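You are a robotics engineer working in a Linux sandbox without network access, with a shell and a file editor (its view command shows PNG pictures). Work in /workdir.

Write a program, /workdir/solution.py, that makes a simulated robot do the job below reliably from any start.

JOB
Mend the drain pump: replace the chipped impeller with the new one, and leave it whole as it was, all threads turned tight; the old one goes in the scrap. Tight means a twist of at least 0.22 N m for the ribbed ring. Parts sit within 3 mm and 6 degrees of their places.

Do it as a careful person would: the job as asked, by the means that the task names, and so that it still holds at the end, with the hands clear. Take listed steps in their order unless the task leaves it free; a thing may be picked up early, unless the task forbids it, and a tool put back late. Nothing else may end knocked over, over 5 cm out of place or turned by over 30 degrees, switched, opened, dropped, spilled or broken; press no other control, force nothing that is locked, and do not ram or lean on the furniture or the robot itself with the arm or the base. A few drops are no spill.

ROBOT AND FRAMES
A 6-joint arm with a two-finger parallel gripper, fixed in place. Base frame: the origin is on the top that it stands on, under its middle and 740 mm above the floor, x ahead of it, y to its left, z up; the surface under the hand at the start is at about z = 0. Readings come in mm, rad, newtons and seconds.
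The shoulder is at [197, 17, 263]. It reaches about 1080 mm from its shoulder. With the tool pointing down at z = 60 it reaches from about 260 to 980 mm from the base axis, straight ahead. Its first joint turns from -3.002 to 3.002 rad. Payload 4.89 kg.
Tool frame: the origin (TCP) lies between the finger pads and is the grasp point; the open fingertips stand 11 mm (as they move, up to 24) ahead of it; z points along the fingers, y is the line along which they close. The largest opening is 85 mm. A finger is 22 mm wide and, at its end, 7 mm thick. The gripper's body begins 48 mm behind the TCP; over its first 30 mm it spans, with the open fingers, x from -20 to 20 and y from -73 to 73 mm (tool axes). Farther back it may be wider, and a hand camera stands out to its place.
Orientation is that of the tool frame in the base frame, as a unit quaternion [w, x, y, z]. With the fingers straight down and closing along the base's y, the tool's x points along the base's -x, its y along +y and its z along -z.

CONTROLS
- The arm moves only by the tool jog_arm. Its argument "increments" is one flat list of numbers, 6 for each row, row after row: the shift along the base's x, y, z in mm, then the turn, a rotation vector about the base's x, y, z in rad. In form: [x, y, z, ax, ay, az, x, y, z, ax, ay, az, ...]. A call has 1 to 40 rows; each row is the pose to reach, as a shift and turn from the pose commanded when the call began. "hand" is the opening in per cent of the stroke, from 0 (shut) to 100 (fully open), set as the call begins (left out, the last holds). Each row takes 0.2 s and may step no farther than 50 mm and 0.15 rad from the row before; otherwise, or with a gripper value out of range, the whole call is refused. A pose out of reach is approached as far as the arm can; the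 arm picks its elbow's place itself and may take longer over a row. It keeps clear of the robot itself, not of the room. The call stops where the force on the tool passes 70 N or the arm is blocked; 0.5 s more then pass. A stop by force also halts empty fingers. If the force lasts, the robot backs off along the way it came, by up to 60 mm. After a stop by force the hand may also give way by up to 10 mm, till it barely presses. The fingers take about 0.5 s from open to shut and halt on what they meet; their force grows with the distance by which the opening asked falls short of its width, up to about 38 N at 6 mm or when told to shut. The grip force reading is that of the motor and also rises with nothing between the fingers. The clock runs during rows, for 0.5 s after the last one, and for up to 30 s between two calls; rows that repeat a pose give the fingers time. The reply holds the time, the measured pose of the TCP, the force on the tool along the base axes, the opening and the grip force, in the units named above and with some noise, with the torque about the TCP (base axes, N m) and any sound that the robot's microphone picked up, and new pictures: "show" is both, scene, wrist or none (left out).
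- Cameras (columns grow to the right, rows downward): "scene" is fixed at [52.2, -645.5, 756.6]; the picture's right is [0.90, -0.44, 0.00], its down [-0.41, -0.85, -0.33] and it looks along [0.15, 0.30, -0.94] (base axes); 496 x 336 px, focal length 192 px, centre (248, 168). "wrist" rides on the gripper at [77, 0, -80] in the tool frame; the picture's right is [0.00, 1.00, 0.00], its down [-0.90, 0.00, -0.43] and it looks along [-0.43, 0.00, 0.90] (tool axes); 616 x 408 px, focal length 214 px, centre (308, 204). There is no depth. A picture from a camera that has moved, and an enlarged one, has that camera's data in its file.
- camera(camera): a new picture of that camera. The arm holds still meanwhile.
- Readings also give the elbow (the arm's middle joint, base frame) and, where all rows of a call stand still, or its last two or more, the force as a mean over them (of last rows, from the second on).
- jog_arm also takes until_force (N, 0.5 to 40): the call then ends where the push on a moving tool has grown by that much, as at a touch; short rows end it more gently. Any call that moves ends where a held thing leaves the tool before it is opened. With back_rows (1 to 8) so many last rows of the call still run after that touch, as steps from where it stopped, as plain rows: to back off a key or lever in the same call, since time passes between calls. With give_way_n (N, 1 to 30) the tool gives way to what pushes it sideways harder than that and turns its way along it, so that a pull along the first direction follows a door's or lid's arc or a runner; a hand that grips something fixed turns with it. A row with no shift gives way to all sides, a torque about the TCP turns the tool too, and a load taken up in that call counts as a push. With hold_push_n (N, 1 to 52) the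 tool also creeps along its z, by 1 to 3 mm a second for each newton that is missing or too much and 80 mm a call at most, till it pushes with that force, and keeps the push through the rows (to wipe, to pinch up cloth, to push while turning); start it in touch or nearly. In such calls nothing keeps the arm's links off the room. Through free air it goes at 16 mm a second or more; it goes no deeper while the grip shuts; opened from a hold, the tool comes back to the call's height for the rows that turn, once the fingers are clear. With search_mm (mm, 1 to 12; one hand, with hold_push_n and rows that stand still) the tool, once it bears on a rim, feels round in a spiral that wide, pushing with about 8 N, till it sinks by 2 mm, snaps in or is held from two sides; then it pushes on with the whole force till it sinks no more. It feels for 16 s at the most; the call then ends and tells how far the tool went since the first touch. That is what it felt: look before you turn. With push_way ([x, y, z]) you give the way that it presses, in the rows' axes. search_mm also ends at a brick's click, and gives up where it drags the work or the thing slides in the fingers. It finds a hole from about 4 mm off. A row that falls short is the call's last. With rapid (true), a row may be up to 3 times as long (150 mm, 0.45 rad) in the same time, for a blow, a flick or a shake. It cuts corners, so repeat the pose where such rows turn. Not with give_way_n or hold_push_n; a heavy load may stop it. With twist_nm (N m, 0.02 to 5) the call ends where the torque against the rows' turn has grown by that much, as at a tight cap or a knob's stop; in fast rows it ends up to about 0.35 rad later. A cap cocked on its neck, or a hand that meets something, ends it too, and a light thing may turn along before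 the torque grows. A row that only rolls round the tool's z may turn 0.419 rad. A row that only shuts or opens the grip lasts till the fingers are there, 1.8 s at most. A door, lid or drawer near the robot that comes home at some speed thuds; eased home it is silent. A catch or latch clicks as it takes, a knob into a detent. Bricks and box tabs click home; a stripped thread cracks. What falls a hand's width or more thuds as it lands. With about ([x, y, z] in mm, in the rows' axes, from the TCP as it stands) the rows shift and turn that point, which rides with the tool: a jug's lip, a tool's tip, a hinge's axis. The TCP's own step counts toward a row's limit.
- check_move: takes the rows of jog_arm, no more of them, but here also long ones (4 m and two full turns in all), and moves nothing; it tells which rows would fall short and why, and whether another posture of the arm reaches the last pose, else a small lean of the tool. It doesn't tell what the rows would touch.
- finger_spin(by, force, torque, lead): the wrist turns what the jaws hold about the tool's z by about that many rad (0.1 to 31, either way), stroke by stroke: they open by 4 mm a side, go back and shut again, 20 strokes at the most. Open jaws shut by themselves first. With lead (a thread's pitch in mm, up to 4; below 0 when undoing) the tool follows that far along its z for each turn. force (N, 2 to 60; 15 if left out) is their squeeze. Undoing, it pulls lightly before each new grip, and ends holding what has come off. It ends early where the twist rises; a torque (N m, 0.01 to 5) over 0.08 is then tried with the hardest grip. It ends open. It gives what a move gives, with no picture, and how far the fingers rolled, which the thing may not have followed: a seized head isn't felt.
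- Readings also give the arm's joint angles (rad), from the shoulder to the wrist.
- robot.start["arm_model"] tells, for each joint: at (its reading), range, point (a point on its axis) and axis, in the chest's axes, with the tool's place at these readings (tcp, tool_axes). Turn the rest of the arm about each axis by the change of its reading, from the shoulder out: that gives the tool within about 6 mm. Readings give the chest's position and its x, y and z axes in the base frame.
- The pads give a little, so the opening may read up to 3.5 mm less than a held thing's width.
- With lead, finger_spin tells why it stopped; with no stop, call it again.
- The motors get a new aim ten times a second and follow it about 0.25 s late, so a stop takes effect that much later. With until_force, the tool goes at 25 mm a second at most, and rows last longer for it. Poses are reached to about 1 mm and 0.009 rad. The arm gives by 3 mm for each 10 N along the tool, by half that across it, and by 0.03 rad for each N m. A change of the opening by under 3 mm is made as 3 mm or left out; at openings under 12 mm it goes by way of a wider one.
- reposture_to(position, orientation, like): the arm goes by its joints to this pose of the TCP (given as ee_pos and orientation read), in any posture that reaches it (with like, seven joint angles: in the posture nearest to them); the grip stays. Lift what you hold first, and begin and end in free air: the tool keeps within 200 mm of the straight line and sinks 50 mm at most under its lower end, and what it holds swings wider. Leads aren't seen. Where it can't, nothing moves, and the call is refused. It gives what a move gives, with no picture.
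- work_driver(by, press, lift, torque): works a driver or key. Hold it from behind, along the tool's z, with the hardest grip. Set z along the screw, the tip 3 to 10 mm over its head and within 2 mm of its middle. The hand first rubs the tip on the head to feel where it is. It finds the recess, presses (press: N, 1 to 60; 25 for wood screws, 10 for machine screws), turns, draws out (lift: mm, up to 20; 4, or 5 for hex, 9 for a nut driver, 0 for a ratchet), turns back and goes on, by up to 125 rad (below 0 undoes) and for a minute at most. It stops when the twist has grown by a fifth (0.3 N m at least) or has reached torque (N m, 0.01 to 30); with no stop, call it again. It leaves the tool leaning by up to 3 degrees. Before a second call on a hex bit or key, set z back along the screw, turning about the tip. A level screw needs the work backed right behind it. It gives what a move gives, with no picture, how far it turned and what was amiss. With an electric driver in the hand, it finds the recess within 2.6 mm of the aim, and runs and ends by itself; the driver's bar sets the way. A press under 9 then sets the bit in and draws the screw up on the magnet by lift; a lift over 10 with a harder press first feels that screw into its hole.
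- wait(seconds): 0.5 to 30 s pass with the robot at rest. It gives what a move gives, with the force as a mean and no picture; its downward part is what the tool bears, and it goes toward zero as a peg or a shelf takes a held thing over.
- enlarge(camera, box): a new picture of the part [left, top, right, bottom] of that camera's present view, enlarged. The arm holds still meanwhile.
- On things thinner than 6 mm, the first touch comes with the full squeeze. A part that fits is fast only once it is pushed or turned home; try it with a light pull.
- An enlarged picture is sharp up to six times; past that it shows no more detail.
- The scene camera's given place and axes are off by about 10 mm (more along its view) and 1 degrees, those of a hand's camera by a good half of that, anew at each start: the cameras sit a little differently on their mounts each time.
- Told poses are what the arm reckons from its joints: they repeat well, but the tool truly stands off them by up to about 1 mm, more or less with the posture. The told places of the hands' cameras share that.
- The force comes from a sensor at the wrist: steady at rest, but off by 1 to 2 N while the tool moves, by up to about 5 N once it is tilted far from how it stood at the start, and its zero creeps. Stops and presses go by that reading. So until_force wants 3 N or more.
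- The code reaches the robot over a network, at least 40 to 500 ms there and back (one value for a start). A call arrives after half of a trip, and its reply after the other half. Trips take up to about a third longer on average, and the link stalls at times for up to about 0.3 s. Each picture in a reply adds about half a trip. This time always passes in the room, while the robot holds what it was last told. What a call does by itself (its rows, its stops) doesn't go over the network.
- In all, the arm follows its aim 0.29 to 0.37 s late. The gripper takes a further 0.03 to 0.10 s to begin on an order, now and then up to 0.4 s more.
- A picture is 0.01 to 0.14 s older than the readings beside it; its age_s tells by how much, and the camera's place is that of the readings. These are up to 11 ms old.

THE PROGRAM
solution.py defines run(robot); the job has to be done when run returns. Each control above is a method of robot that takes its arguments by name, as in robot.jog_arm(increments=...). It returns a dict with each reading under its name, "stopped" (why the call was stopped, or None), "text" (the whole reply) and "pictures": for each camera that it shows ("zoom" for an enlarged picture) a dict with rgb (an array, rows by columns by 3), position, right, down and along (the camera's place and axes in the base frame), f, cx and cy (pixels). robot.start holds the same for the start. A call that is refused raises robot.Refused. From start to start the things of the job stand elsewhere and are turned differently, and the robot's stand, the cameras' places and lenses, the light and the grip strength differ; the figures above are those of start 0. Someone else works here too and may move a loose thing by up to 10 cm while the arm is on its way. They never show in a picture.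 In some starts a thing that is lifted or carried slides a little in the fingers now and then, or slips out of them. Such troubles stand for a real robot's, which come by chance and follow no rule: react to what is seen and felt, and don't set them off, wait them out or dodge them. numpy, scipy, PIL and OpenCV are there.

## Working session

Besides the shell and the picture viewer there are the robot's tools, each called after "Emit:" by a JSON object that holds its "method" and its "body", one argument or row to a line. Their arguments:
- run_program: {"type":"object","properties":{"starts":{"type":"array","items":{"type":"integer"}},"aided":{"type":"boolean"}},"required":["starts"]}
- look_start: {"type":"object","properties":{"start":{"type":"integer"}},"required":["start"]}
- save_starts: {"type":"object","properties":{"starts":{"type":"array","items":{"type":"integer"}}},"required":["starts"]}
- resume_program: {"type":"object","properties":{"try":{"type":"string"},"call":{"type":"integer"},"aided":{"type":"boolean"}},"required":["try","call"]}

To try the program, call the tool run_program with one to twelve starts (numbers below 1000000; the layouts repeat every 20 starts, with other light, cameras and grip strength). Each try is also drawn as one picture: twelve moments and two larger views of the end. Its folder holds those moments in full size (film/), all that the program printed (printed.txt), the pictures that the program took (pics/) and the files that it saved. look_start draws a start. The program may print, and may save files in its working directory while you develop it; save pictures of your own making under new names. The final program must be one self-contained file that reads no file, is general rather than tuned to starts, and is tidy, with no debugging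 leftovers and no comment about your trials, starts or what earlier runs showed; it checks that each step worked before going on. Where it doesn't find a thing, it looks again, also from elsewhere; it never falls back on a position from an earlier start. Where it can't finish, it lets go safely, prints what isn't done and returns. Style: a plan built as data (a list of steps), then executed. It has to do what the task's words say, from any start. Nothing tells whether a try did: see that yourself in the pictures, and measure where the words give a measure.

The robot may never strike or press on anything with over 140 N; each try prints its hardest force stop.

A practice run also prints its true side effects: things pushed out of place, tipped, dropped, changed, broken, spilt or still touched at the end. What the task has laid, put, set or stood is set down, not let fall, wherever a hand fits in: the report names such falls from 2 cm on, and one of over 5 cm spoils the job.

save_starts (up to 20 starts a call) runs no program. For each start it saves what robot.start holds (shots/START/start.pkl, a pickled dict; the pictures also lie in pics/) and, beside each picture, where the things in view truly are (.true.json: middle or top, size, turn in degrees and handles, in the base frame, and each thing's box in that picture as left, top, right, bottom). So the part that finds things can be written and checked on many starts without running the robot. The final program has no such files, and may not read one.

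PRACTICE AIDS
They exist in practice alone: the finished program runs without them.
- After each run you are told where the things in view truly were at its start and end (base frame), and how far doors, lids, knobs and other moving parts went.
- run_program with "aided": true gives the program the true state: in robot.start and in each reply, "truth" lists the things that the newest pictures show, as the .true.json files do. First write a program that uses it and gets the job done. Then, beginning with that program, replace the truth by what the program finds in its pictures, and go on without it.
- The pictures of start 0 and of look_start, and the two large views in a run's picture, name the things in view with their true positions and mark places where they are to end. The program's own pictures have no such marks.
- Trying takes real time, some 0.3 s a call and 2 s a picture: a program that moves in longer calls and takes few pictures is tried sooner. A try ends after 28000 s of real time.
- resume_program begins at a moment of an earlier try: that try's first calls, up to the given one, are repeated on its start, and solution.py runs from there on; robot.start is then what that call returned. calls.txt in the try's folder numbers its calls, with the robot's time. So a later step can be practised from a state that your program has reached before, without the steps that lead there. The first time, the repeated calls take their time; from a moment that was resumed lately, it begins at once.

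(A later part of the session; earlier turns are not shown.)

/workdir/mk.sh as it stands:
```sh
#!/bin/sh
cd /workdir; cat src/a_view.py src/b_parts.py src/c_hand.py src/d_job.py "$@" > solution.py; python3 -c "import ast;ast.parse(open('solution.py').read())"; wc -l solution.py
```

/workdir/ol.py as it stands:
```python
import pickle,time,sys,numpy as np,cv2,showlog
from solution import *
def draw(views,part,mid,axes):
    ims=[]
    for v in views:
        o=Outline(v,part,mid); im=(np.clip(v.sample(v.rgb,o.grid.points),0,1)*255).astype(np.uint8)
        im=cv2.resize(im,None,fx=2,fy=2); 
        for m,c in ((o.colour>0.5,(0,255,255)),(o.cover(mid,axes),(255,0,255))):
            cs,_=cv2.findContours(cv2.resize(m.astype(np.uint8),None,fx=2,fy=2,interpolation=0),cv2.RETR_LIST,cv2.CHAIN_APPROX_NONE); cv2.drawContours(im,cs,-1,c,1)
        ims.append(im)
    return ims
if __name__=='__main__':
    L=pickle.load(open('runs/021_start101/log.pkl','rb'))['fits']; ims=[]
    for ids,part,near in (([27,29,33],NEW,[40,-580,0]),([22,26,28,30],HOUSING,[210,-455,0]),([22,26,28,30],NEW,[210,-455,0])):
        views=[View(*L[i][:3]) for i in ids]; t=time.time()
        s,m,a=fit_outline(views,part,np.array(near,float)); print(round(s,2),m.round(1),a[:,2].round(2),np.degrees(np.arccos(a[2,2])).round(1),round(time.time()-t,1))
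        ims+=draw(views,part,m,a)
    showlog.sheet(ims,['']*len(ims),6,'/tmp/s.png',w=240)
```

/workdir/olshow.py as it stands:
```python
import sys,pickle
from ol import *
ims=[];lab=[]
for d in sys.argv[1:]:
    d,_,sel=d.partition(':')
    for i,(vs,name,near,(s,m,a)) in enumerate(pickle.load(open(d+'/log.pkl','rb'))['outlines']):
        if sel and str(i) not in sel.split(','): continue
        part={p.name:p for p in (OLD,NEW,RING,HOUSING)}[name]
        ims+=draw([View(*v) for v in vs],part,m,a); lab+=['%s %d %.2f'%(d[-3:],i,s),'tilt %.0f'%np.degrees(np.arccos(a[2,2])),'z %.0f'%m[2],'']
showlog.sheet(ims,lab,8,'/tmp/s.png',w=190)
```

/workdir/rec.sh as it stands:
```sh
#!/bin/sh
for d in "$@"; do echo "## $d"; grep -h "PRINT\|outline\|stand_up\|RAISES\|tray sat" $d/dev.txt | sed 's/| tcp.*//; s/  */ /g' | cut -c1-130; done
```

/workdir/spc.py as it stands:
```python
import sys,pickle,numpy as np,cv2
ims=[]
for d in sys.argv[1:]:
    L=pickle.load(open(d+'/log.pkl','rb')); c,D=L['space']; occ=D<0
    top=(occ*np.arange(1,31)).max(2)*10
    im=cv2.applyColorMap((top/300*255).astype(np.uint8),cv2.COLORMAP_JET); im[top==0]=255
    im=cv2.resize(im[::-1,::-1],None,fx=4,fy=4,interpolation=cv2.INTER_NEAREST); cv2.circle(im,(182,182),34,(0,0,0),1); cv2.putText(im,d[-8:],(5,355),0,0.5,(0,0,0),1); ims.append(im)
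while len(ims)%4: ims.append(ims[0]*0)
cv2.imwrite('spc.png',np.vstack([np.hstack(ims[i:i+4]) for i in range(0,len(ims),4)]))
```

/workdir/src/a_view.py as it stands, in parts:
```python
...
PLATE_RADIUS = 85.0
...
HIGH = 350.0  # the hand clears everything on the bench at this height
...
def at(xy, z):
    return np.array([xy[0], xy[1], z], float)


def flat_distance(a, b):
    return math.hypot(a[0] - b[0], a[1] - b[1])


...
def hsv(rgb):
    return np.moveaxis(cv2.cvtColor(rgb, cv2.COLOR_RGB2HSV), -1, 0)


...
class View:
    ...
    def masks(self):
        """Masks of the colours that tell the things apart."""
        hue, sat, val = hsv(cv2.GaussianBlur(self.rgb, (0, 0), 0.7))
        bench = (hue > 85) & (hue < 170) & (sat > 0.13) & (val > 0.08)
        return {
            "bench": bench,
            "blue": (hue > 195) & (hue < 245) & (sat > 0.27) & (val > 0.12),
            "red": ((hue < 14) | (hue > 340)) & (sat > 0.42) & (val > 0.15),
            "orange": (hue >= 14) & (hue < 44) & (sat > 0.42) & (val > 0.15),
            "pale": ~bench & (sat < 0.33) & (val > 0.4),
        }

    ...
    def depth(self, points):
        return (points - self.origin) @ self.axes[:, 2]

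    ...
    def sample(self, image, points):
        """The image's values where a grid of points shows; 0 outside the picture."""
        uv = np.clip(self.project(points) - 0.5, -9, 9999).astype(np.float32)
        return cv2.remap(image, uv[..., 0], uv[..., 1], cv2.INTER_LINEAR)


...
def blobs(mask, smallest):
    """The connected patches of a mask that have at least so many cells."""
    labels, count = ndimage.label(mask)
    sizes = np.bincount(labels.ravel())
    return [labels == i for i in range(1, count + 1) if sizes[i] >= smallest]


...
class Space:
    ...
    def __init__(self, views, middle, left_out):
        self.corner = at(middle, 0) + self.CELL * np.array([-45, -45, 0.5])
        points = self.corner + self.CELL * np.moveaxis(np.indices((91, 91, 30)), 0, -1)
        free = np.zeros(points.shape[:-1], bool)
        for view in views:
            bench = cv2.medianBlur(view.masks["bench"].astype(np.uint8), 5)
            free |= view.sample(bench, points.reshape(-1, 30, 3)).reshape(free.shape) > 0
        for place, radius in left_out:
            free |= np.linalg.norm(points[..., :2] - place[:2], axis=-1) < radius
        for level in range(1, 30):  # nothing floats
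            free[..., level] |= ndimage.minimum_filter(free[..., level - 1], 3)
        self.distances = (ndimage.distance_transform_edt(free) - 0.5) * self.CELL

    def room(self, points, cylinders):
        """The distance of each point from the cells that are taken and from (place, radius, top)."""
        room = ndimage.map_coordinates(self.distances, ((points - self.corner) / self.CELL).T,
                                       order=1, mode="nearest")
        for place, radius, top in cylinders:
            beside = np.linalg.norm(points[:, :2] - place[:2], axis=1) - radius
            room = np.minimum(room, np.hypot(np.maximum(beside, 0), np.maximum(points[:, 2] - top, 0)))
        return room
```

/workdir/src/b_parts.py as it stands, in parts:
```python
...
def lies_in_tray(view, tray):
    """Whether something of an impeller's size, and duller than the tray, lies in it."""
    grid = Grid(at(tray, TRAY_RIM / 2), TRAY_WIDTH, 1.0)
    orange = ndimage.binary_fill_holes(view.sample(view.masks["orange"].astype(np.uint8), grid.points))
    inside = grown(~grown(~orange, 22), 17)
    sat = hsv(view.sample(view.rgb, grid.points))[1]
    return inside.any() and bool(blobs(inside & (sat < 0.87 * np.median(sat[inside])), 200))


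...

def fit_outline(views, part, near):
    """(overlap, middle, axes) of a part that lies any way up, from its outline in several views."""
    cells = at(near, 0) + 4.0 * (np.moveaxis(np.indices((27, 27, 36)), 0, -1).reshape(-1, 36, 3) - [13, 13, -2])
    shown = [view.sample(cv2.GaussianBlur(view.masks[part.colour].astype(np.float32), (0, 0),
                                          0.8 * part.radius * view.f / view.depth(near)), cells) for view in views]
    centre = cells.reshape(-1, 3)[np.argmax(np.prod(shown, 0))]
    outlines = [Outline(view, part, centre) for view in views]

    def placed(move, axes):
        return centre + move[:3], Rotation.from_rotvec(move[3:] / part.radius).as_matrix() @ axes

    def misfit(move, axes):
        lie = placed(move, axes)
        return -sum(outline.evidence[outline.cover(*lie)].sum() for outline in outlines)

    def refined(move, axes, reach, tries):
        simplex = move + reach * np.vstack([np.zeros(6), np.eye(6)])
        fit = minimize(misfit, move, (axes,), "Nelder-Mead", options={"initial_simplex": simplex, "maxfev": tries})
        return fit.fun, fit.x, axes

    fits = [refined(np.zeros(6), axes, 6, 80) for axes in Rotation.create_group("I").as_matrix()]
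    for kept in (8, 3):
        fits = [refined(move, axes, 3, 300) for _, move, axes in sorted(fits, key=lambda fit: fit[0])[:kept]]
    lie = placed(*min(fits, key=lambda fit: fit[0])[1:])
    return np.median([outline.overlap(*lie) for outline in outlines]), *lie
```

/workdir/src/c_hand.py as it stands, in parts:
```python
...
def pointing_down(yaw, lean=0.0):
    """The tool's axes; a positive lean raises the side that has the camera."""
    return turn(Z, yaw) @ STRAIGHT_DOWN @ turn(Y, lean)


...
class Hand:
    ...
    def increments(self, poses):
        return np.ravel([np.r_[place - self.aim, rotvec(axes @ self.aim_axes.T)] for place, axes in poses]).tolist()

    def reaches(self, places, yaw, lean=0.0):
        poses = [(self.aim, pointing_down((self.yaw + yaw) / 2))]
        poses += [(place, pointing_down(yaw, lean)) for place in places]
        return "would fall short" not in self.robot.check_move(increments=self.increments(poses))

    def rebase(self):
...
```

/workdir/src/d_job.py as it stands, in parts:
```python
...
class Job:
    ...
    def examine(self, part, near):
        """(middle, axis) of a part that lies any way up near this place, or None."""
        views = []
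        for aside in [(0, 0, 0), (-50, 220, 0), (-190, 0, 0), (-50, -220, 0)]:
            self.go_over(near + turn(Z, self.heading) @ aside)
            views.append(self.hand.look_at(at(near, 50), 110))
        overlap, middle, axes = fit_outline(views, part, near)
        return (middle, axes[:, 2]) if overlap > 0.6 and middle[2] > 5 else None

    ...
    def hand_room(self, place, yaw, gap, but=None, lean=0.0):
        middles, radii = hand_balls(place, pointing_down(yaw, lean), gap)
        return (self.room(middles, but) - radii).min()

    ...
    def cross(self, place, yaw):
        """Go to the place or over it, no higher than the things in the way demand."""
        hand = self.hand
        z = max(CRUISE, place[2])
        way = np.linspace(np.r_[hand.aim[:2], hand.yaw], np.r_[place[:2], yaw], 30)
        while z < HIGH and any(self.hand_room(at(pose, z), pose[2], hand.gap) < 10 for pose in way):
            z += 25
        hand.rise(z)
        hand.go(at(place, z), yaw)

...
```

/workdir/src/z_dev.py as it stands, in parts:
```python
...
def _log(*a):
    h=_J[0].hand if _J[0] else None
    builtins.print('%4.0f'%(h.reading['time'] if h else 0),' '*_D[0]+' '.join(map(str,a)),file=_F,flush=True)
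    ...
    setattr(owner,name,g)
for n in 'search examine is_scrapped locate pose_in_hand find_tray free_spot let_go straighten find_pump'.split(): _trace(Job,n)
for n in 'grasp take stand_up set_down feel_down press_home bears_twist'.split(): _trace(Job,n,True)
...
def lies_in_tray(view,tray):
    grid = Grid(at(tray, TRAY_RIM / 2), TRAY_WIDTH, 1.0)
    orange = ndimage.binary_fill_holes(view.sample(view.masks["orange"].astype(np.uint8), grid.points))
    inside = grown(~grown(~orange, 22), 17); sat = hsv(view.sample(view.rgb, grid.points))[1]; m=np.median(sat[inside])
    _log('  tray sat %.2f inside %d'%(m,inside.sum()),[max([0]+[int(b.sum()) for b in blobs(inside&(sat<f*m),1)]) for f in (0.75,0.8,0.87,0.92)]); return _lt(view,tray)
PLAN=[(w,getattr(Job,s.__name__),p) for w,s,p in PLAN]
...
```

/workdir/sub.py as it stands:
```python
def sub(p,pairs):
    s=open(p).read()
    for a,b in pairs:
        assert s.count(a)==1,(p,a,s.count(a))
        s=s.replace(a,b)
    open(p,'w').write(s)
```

```bash
cd /workdir && ./rec.sh runs/024_start11[012]; python3 spc.py runs/024*; python3 olshow.py runs/024_start110 runs/024_start111 runs/024_start112
```

```text
## runs/024_start110
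 212 set_down ([335.0, -300.4, 0.0],1.57) RAISES Setback('DROP housing at [305.0, -450.0, 339.0]')
 212 PRINT Setback: DROP housing at [305.0, -450.0, 339.0]
 233 outline 0 housing overlap 0.95 [267.38, -586.32, 21.3] tilt 97 towards 70
 275 stand_up (housing,[267.38, -586.32, 21.3],[0.34, 0.93, -0.12]) -> [340.65, -297.51, 0.0, 0.52] 
 295 outline 1 housing overlap 0.55 [453.57, -323.74, 108.18] tilt 75 towards -99
 309 outline 2 housing overlap 0.10 [313.57, -510.99, -151.64] tilt 165 towards -43
 347 search (housing,[340.65, -297.51, 0.0, 0.52]) RAISES Trouble('the housing is not to be seen')
 347 locate (housing) RAISES Trouble('the housing is not to be seen')
 347 PRINT Could not lift the housing off and put it aside: the housing is not to be seen
 347 PRINT Not done: lift the housing off and put it aside; pull the chipped impeller off and put it in the scrap; push the new im
## runs/024_start111
 152 set_down ([184.61, -620.33, 0.0],-1.05) RAISES Setback('DROP ring at [185.0, -620.0, 195.0]')
 152 PRINT Setback: DROP ring at [185.0, -620.0, 195.0]
 166 outline 0 ring overlap 0.88 [186.79, -576.22, 10.31] tilt 179 towards -145
 197 stand_up (ring,[186.79, -576.22, 10.31],[-0.01, -0.01, -1.0]) -> [175.89, -615.68, 0.0, -0.52] 
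 212 outline 1 ring overlap 0.86 [154.74, -613.62, 10.76] tilt 178 towards -154
 244 stand_up (ring,[154.74, -613.62, 10.76],[-0.03, -0.01, -1.0]) -> [175.54, -615.43, 0.0, -0.52] 
 259 outline 2 ring overlap 0.88 [162.83, -601.04, 10.66] tilt 179 towards -131
 290 stand_up (ring,[162.83, -601.04, 10.66],[-0.01, -0.01, -1.0]) -> [176.4, -615.08, 0.0, -0.52] 
 305 outline 3 ring overlap 0.87 [156.82, -613.33, 10.76] tilt 179 towards -159
 336 stand_up (ring,[156.82, -613.33, 10.76],[-0.02, -0.01, -1.0]) -> [175.96, -615.52, 0.0, -0.52] 
 351 outline 4 ring overlap 0.87 [168.89, -597.55, 10.3] tilt 179 towards -137
 383 stand_up (ring,[168.89, -597.55, 10.3],[-0.01, -0.01, -1.0]) -> [176.08, -615.36, 0.0, -0.52] 
 397 outline 5 ring overlap 0.87 [161.71, -601.94, 10.73] tilt 179 towards -162
 429 stand_up (ring,[161.71, -601.94, 10.73],[-0.02, -0.01, -1.0]) -> [175.95, -615.71, 0.0, -0.53] 
 431 locate (ring) RAISES Trouble('the ring does not show from close by')
 431 PRINT Could not unscrew the ring and put it aside: the ring does not show from close by
 431 PRINT Not done: unscrew the ring and put it aside; lift the housing off and put it aside; pull the chipped impeller off and p
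## runs/024_start112
 156 set_down ([395.12, -400.44, 0.0],-1.04) RAISES Setback('DROP ring at [384.0, -419.0, 195.0]')
 156 PRINT Setback: DROP ring at [384.0, -419.0, 195.0]
 198 set_down ([215.12, -400.44, 0.0],1.57) RAISES Setback('DROP housing at [215.0, -400.0, 101.0]')
 198 PRINT Setback: DROP housing at [215.0, -400.0, 101.0]
 240 set_down ([261.41, -769.1, 4.0],0.00) RAISES Setback('DROP chipped impeller at [340.0, -766.0, 370.0]')
 240 PRINT Setback: DROP chipped impeller at [340.0, -766.0, 370.0]
 243 tray sat 0.64 inside 12302 [0, 0, 4, 258]
 252 outline 0 chipped impeller overlap 0.90 [419.03, -827.31, 10.61] tilt 106 towards 46
 292 stand_up (chipped impeller,[419.03, -827.31, 10.61],[0.67, 0.69, -0.28]) -> [85.17, -640.72, 0.0, 0.0] 
 308 outline 1 chipped impeller overlap 0.87 [58.6, -646.43, 8.66] tilt 108 towards 180
 344 stand_up (chipped impeller,[58.6, -646.43, 8.66],[-0.95, 0.01, -0.31]) -> [90.31, -649.15, 0.0, 1.05] 
 368 outline 2 chipped impeller overlap 0.85 [67.99, -695.57, 10.58] tilt 109 towards 61
 409 stand_up (chipped impeller,[67.99, -695.57, 10.58],[0.46, 0.83, -0.33]) -> [94.91, -646.37, 0.0, -1.57] 
 441 find_tray ([261.83, -768.5, 0.0],195.00) RAISES Setback('DROP chipped impeller at [94.0, -639.0, 370.0]')
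 441 PRINT Setback: DROP chipped impeller at [94.0, -639.0, 370.0]
 445 tray sat 0.63 inside 12278 [0, 0, 24, 264]
 487 tray sat 0.63 inside 12286 [2, 30, 379, 645]
 509 PRINT Setback: DROP new impeller at [304.0, -550.0, 194.0]
 525 outline 3 new impeller overlap 0.16 [280.07, -600.06, 9.79] tilt 70 towards -18
 544 outline 4 new impeller overlap 0.19 [279.98, -599.63, 6.36] tilt 72 towards -13
 557 outline 5 new impeller overlap 0.21 [276.75, -506.13, 11.89] tilt 89 towards -3
 578 outline 6 new impeller overlap 0.94 [-26.82, -326.13, 9.58] tilt 108 towards -22
 598 free_spot (new impeller) RAISES Trouble('there is no free place on the bench')
 598 stand_up (new impeller,[-26.82, -326.13, 9.58],[0.88, -0.36, -0.32]) RAISES Trouble('there is no free place on the bench')
 598 search (new impeller,[305.12, -550.44, 114.0, 0.0]) RAISES Trouble('there is no free place on the bench')
 598 locate (new impeller) RAISES Trouble('there is no free place on the bench')
 598 PRINT Could not push the new impeller on: there is no free place on the bench
 598 PRINT Not done: push the new impeller on; put the housing back; put the ring back; turn the ring tight; take the hand away
 598 free_spot (new impeller) RAISES Trouble('there is no free place on the bench')
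 598 let_go () RAISES Trouble('there is no free place on the bench')
```

View /workdir/spc.png

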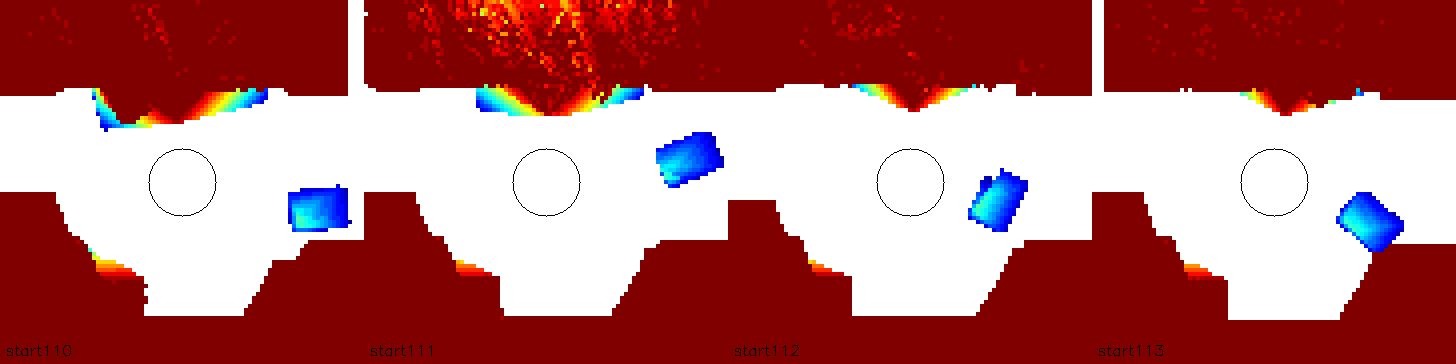

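View /tmp/s.png

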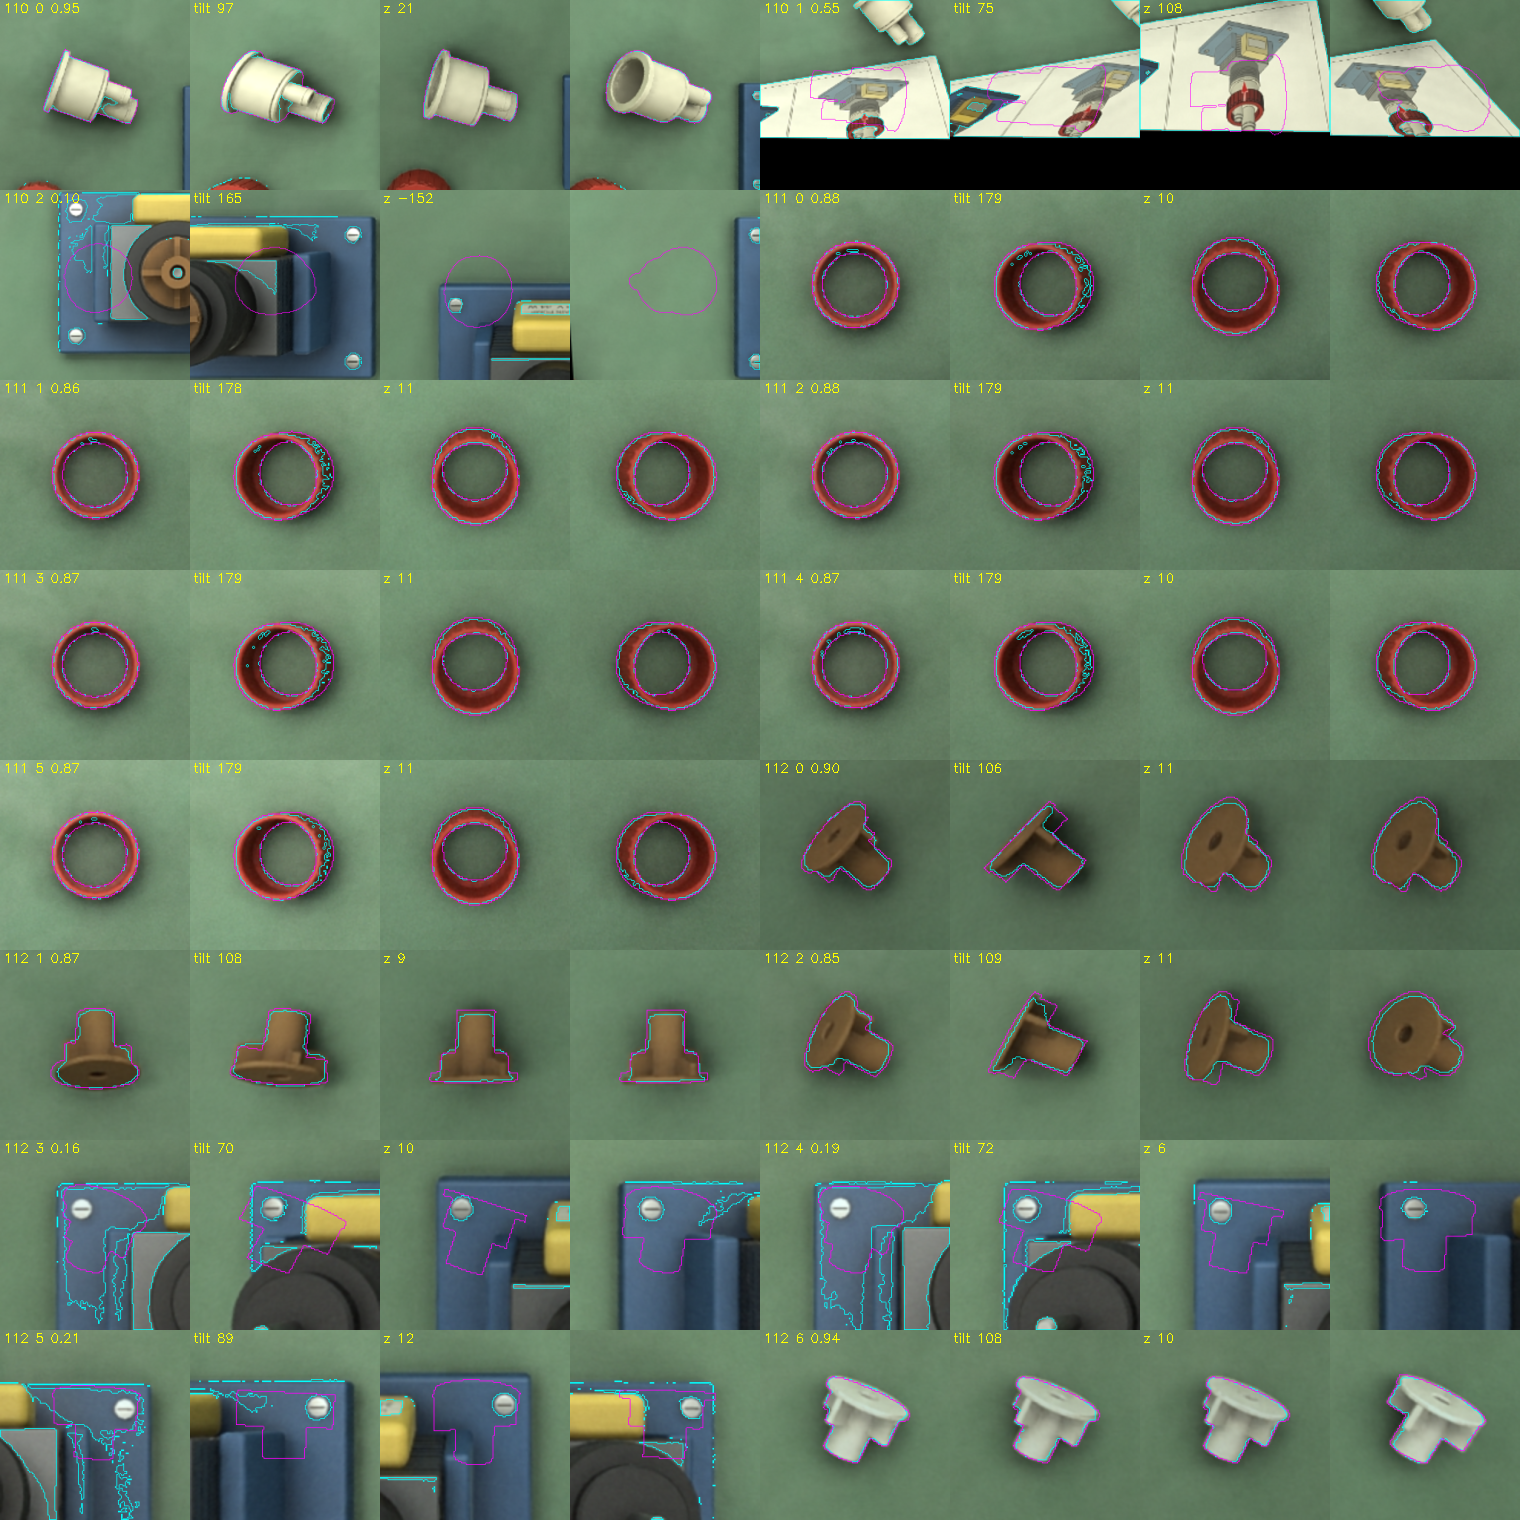

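```bash
cd /workdir && python3 - <<'E'
from sub import sub
sub('src/a_view.py',[
('''        for level in range(1, 30):  # nothing floats
            free[..., level] |= ndimage.minimum_filter(free[..., level - 1], 3)
''','''        free |= ndimage.minimum_filter(free[..., :1], 3)  # nothing floats over the bare bench
'''),
('''        room = ndimage.map_coordinates(self.distances, ((points - self.corner) / self.CELL).T,
                                       order=1, mode="nearest")
''','''        room = ndimage.map_coordinates(self.distances, ((points - self.corner) / self.CELL).T,
                                       order=1, mode="nearest")
        room = np.maximum(room, points[:, 2] - self.CELL * self.distances.shape[2])
'''),
('''"pale": ~bench & (sat < 0.33) & (val > 0.4),''','''"pale": ~bench & (sat < np.where((hue > 180) & (hue < 270), 0.15, 0.33)) & (val > 0.4),'''),
])
sub('src/b_parts.py',[
('''def fit_outline(views, part, near):
    """(overlap, middle, axes) of a part that lies any way up, from its outline in several views."""
    cells = at(near, 0) + 4.0 * (np.moveaxis(np.indices((27, 27, 36)), 0, -1).reshape(-1, 36, 3) - [13, 13, -2])
    shown = [view.sample(cv2.GaussianBlur(view.masks[part.colour].astype(np.float32), (0, 0),
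                                          0.8 * part.radius * view.f / view.depth(near)), cells) for view in views]
    centre = cells.reshape(-1, 3)[np.argmax(np.prod(shown, 0))]
    outlines''','''def spot_near(views, part, near, reach):
    """The point, within reach of the bench at this place, where all views show a spot of the part's colour and size."""
    steps = np.linspace(-0.4, 0.4, 21)
    points = near + reach * np.stack(np.meshgrid(steps, steps, np.linspace(0.05, 1, 30)), -1).reshape(-1, 30, 3)
    votes = 1.0
    for view in views:
        mask, size = view.masks[part.colour].astype(np.float32), part.radius * view.f / view.depth(near)
        spots = cv2.GaussianBlur(mask, (0, 0), 0.8 * size) - cv2.GaussianBlur(mask, (0, 0), 1.6 * size)
        votes = votes * np.maximum(view.sample(spots, points), 0.01)
    return points.reshape(-1, 3)[np.argmax(votes)]


def fit_outline(views, part, centre):
    """(overlap, middle, axes) of a part that lies any way up, from its outline in several views."""
    outlines'''),
('''    sat = hsv(view.sample(view.rgb, grid.points))[1]
    return inside.any() and bool(blobs(inside & (sat < 0.87 * np.median(sat[inside])), 200))''',
'''    if not inside.any():
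        return False
    _, sat, val = hsv(view.sample(view.rgb, grid.points))
    dull = (sat < 0.95 * np.median(sat[inside])) & (sat * val < 0.72 * np.median((sat * val)[inside]))
    return bool(blobs(inside & dull, 200))'''),
])
sub('src/d_job.py',[
('''        overlap, middle, axes = fit_outline(views, part, near)
''','''        reach = 150 if flat_distance(near, self.pump) < PLATE_RADIUS else 50
        overlap, middle, axes = fit_outline(views, part, spot_near(views, part, near, reach))
'''),
('''        while z < HIGH and any(self.hand_room(at(pose, z), pose[2], hand.gap) < 10 for pose in way):
            z += 25
''','''        while z < HIGH and any(self.hand_room(at(pose, z), pose[2], hand.gap) < 10 for pose in way):
            z = min(z + 25, HIGH)
'''),
])
sub('src/c_hand.py',[
('''        poses = [(self.aim, pointing_down((self.yaw + yaw) / 2))]
        poses += [(place, pointing_down(yaw, lean)) for place in places]
        return "would fall short" not in self.robot.check_move(increments=self.increments(poses))
''','''        poses = [((self.aim + places[0]) / 2, pointing_down((self.yaw + yaw) / 2))]
        poses += [(place, pointing_down(yaw, lean)) for place in places]
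        text = self.robot.check_move(increments=self.increments(poses))
        _log('   CHECK', np.round(places[-1]).tolist(), round(yaw,2), round(lean,2), text[:400]) if "short" in text and lean else 0
        return "would fall short" not in text
'''),])
sub('src/z_dev.py',[("'search examine is_scrapped","'search examine roomiest is_scrapped"),
("sat = hsv(view.sample(view.rgb, grid.points))[1]; m=np.median(sat[inside])","_,sat,val = hsv(view.sample(view.rgb, grid.points)); m=np.median(sat[inside]); c=sat*val/np.median((sat*val)[inside])"),
("blobs(inside&(sat<f*m),1)]) for f in (0.75,0.8,0.87,0.92)]","blobs(inside&(sat<0.95*m)&(c<f),1)]) for f in (0.5,0.6,0.72,0.8,0.9)]"),
])
E
./mk.sh src/y_drop.py src/z_dev.py
cat > rec.sh <<'E'
#!/bin/sh
for d in "$@"; do echo "## $d"; grep -h -A1 "PRINT\|outline\|stand_up\|tray sat\|examine" $d/dev.txt | grep "PRINT\|outline\|roomiest\|tray sat\|stand_up" | grep -v "Not done" | sed 's/| tcp.*//; s/  */ /g' | cut -c1-130; done
E
```

```text
1251 solution.py
```

Emit:
{"method": "run_program", "body": {
  "starts": [110,111,112]
}}

```text
start 110: the program ran to its end; ended at 709 s after 412 calls; force stops 0; side effects: none; picture: runs/025_start110/film.png
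truly, at the start (base frame, mm): new impeller middle [157.0, -589.0, 12.0], turned -3.0 degrees; pump housing middle [305.0, -450.0, 111.0], turned -90.0 degrees; ribbed ring middle [305.0, -450.0, 76.0], turned -90.0 degrees; scrap top [236.0, -790.0, 4.0], turned -83.0 degrees; drain pump leaflet middle [564.0, -441.0, 133.0], turned -80.0 degrees; scrap tray middle [236.0, -790.0, 13.0], turned -83.0 degrees
truly, at the end (base frame, mm): pump housing middle [305.0, -450.0, 111.0], turned -90.0 degrees; ribbed ring middle [305.0, -450.0, 76.0], turned -137.0 degrees; chipped impeller middle [235.0, -790.0, 16.0], turned -77.0 degrees; scrap top [236.0, -790.0, 4.0], turned -83.0 degrees; drain pump leaflet middle [564.0, -441.0, 133.0], turned -80.0 degrees
Setback: DROP housing at [329.0, -330.0, 195.0]
Setback: DROP chipped impeller at [305.0, -451.0, 271.0]
Setback: DROP new impeller at [157.0, -589.0, 164.0]
Setback: DROP housing at [305.0, -450.0, 155.0]
Setback: stopped in row 5: the held thing left the tool; the commanded pose is now the measured one
Setback: DROP ring at [304.0, -451.0, 179.0]
The pump is mended.

start 111: the program ran to its end; ended at 462 s after 335 calls; force stops 0; side effects: none; picture: runs/025_start111/film.png
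truly, at the start (base frame, mm): new impeller middle [426.0, -552.0, 12.0], turned 150.0 degrees; pump housing middle [305.0, -500.0, 111.0], turned -90.0 degrees; ribbed ring middle [305.0, -500.0, 76.0], turned -90.0 degrees; scrap top [362.0, -854.0, 4.0], turned -68.0 degrees
truly, at the end (base frame, mm): new impeller middle [305.0, -500.0, 96.0], turned 178.0 degrees; pump housing middle [305.0, -325.0, 33.0], turned -87.0 degrees; ribbed ring middle [206.0, -643.0, 10.0], turned -136.0 degrees; chipped impeller middle [363.0, -854.0, 16.0], turned 79.0 degrees; scrap top [362.0, -854.0, 4.0], turned -68.0 degrees; drain pump leaflet middle [594.0, -531.0, 133.0], turned -85.0 degrees
Setback: DROP ring at [184.0, -620.0, 195.0]
Setback: DROP chipped impeller at [304.0, -500.0, 280.0]
Setback: DROP chipped impeller at [253.0, -728.0, 276.0]
Setback: the chipped impeller has been moved
Setback: DROP new impeller at [425.0, -552.0, 195.0]
Setback: DROP housing at [306.0, -499.0, 165.0]
Setback: the housing did not come to stand where it should
Setback: the housing did not come to stand where it should
Setback: the housing did not come to stand where it should
Setback: the housing did not come to stand where it should
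Setback: the housing did not come to stand where it should
Could not put the housing back: 6 attempts failed
Not done: put the housing back; put the ring back; turn the ring tight; take the hand away

start 112: the program ran to its end; ended at 255 s after 142 calls; force stops 0; side effects: none; picture: runs/025_start112/film.png
truly, at the start (base frame, mm): new impeller middle [205.0, -536.0, 12.0], turned -145.0 degrees; pump housing middle [305.0, -550.0, 111.0], turned -90.0 degrees; ribbed ring middle [305.0, -550.0, 76.0], turned -90.0 degrees; scrap top [261.0, -769.0, 4.0], turned -26.0 degrees
truly, at the end (base frame, mm): ribbed ring middle [432.0, -433.0, 29.0], turned 90.0 degrees; drain pump leaflet middle [660.0, -578.0, 133.0], turned -89.0 degrees
Setback: DROP ring at [395.0, -460.0, 196.0]
Could not unscrew the ring and put it aside: the ring is out of the arm's reach
Not done: unscrew the ring and put it aside; lift the housing off and put it aside; pull the chipped impeller off and put it in the scrap; push the new impeller on; put the housing back; put the ring back; turn the ring tight; take the hand away
```

```bash
cd /workdir && ./rec.sh runs/025_start110 runs/025_start111; sed -n '/DROP housing/,$p' runs/025_start111/dev.txt | grep -v CHECK | sed 's/  */ /g' | cut -c1-190 | head -24; grep -h "outline\|CHECK" runs/025_start112/dev.txt | cut -c1-420 | head -5;  python3 spc.py runs/025*
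```

```text
## runs/025_start110
 214 PRINT Setback: DROP housing at [329.0, -330.0, 195.0]
 252 PRINT Setback: DROP chipped impeller at [305.0, -451.0, 271.0]
 258 tray sat 0.63 inside 12404 [0, 28, 95, 183, 424]
 302 tray sat 0.62 inside 12407 [219, 529, 678, 702, 733]
 320 PRINT Setback: DROP new impeller at [157.0, -589.0, 164.0]
 399 PRINT Setback: DROP housing at [305.0, -450.0, 155.0]
 403 PRINT Setback: stopped in row 5: the held thing left the tool; the commanded pose is now the measured one
 419 outline 0 housing overlap 0.40 [305.3, -453.68, 70.22] tilt 17 towards 99
 439 outline 1 housing overlap 0.98 [12.6, -596.35, 21.34] tilt 103 towards 9
 439 roomiest (housing,69.00,..) -> ([10.73, -596.66, 31.26],0.16,0.87)
 474 stand_up (housing,[12.6, -596.35, 21.34],[0.96, 0.16, -0.23]) -> [191.93, -570.41, 0.0, -0.0] 
 555 PRINT Setback: DROP ring at [304.0, -451.0, 179.0]
 709 PRINT The pump is mended.
## runs/025_start111
 153 PRINT Setback: DROP ring at [184.0, -620.0, 195.0]
 223 PRINT Setback: DROP chipped impeller at [304.0, -500.0, 280.0]
 228 tray sat 0.63 inside 12425 [0, 26, 83, 150, 371]
 257 PRINT Setback: DROP chipped impeller at [253.0, -728.0, 276.0]
 262 tray sat 0.65 inside 12444 [0, 22, 68, 150, 430]
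 275 PRINT Setback: the chipped impeller has been moved
 282 tray sat 0.66 inside 12433 [0, 15, 66, 141, 416]
 323 tray sat 0.68 inside 12872 [444, 643, 733, 765, 791]
 345 PRINT Setback: DROP new impeller at [425.0, -552.0, 195.0]
 412 PRINT Setback: DROP housing at [306.0, -499.0, 165.0]
 420 PRINT Setback: the housing did not come to stand where it should
 427 PRINT Setback: the housing did not come to stand where it should
 435 PRINT Setback: the housing did not come to stand where it should
 442 PRINT Setback: the housing did not come to stand where it should
 450 PRINT Setback: the housing did not come to stand where it should
 450 PRINT Could not put the housing back: 6 attempts failed
 412 PRINT Setback: DROP housing at [306.0, -499.0, 165.0]
 414 free_spot (housing) -> [304.54, -320.36, 0.0]
 414 roomiest (housing,70,..) -> ([304.54, -320.36, 41.0],0.00,0.00)
 420 set_down ([304.54, -320.36, 0.0],0.00) RAISES Setback('the housing did not come to stand where it should')
 420 let_go () RAISES Setback('the housing did not come to stand where it should')
 420 PRINT Setback: the housing did not come to stand where it should
 423 free_spot (housing) -> [304.54, -320.36, 0.0]
 423 roomiest (housing,70,..) -> ([304.54, -320.36, 41.0],0.00,0.00)
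 427 set_down ([304.54, -320.36, 0.0],0.00) RAISES Setback('the housing did not come to stand where it should')
 427 let_go () RAISES Setback('the housing did not come to stand where it should')
 427 PRINT Setback: the housing did not come to stand where it should
 431 free_spot (housing) -> [304.54, -320.36, 0.0]
 431 roomiest (housing,70,..) -> ([304.54, -320.36, 41.0],0.00,0.00)
 435 set_down ([304.54, -320.36, 0.0],0.00) RAISES Setback('the housing did not come to stand where it should')
 435 let_go () RAISES Setback('the housing did not come to stand where it should')
 435 PRINT Setback: the housing did not come to stand where it should
 438 free_spot (housing) -> [304.54, -320.36, 0.0]
 438 roomiest (housing,70,..) -> ([304.54, -320.36, 41.0],0.00,0.00)
 442 set_down ([304.54, -320.36, 0.0],0.00) RAISES Setback('the housing did not come to stand where it should')
 442 let_go () RAISES Setback('the housing did not come to stand where it should')
 442 PRINT Setback: the housing did not come to stand where it should
 446 free_spot (housing) -> [304.54, -320.36, 0.0]
 446 roomiest (housing,70,..) -> ([304.54, -320.36, 41.0],0.00,0.00)
 450 set_down ([304.54, -320.36, 0.0],0.00) RAISES Setback('the housing did not come to stand where it should')
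 174      outline 0 ring overlap 0.89 [488.91, -366.01, 10.24] tilt 179 towards -161
 232      outline 1 ring overlap 0.00 [675.25, -700.33, -122.11] tilt 130 towards 25
 249      outline 2 ring overlap 0.89 [620.56, -911.76, 217.3] tilt 66 towards 35
```

View /workdir/spc.png

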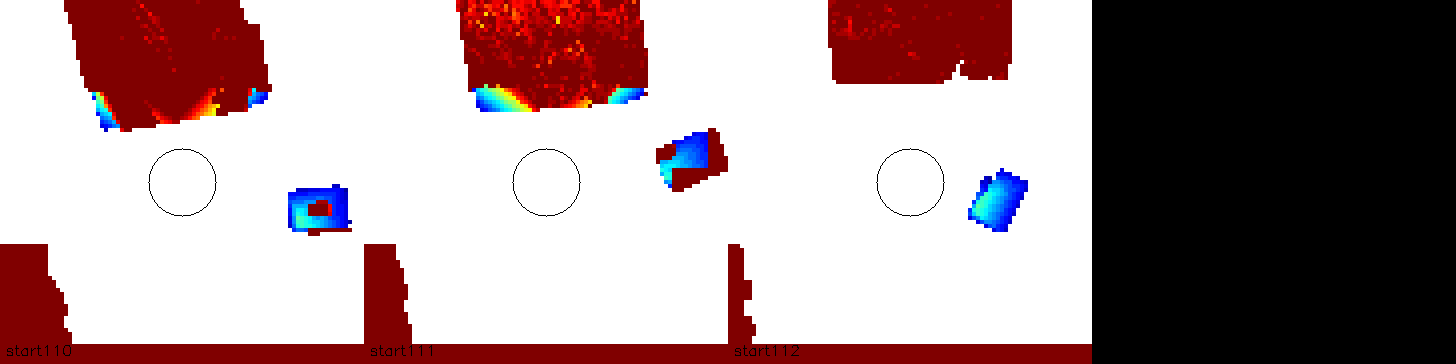

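```bash
cd /workdir && python3 olshow.py runs/025_start112:1,2 runs/025_start110:0,1; sed -n '/DROP ring/,$p' runs/025_start112/dev.txt | grep -v CHECK | sed 's/  */ /g' | cut -c1-170 | head -24; grep -h CHECK runs/025*/dev.txt | head -3 | cut -c1-500
```

```text
 159 set_down ([425.25, -430.47, 0.0],-1.05) RAISES Setback('DROP ring at [395.0, -460.0, 196.0]')
 159 PRINT Setback: DROP ring at [395.0, -460.0, 196.0]
 161 let_go () -> None
 164 match mouth 0.74 4 ring score 0.43 colour 0.83 [488.89, -366.2, 0.0, 0.0] NONE
 174 outline 0 ring overlap 0.89 [488.91, -366.01, 10.24] tilt 179 towards -161
 174 examine (ring,[490.33, -365.25, 0.0]) -> ([488.91, -366.01, 10.24],[-0.02, -0.01, -1.0])
 174 roomiest (ring,78,..) -> ([484.84, -365.23, 22.54],-0.19,-0.52)
 191 free_spot (ring) -> [425.25, -430.47, 0.0]
 191 roomiest (ring,78,..) -> ([425.25, -430.47, 30.0],-3.14,0.87)
 209 set_down ([425.25, -430.47, 0.0],0.00,0.87) -> None | tcp [424.9, -430.8, 97.1] yaw -3.14 gap 78.1 Fz 1.0 Tz 0.11
 209 stand_up (ring,[488.91, -366.01, 10.24],[-0.02, -0.01, -1.0]) -> [434.97, -431.08, 0.0, -3.14] | tcp [424.9, -430.8, 97.1] yaw -3.14 gap 78.1 Fz 1.0 Tz 0.11
 209 search (ring,[394.8, -460.4, 195.4]) -> [434.97, -431.08, 0.0, -3.14]
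 209 roomiest (ring,78,..) -> ([434.97, -431.08, 30.0],0.00,0.00)
 218 match mouth 0.14 5 ring score 0.22 colour 0.78 [445.85, -430.67, 0.0, -3.14] NONE
 232 outline 1 ring overlap 0.00 [675.25, -700.33, -122.11] tilt 130 towards 25
 232 examine (ring,[305.25, -550.47, 0.0]) -> None
 241 match mouth 0.04 6 ring score 0.11 colour 0.59 [720.25, -1089.15, 0.0, 0.0] NONE
 249 outline 2 ring overlap 0.89 [620.56, -911.76, 217.3] tilt 66 towards 35
 249 examine (ring,[730.72, -1093.13, 0.0]) -> ([620.56, -911.76, 217.3],[0.74, 0.53, 0.41])
 249 roomiest (ring,78,..) RAISES Trouble("the ring is out of the arm's reach")
 249 stand_up (ring,[620.56, -911.76, 217.3],[0.74, 0.53, 0.41]) RAISES Trouble("the ring is out of the arm's reach")
 249 search (ring,[434.97, -431.08, 0.0, -3.14]) RAISES Trouble("the ring is out of the arm's reach")
 249 locate (ring) RAISES Trouble("the ring is out of the arm's reach")
 249 PRINT Could not unscrew the ring and put it aside: the ring is out of the arm's reach
```

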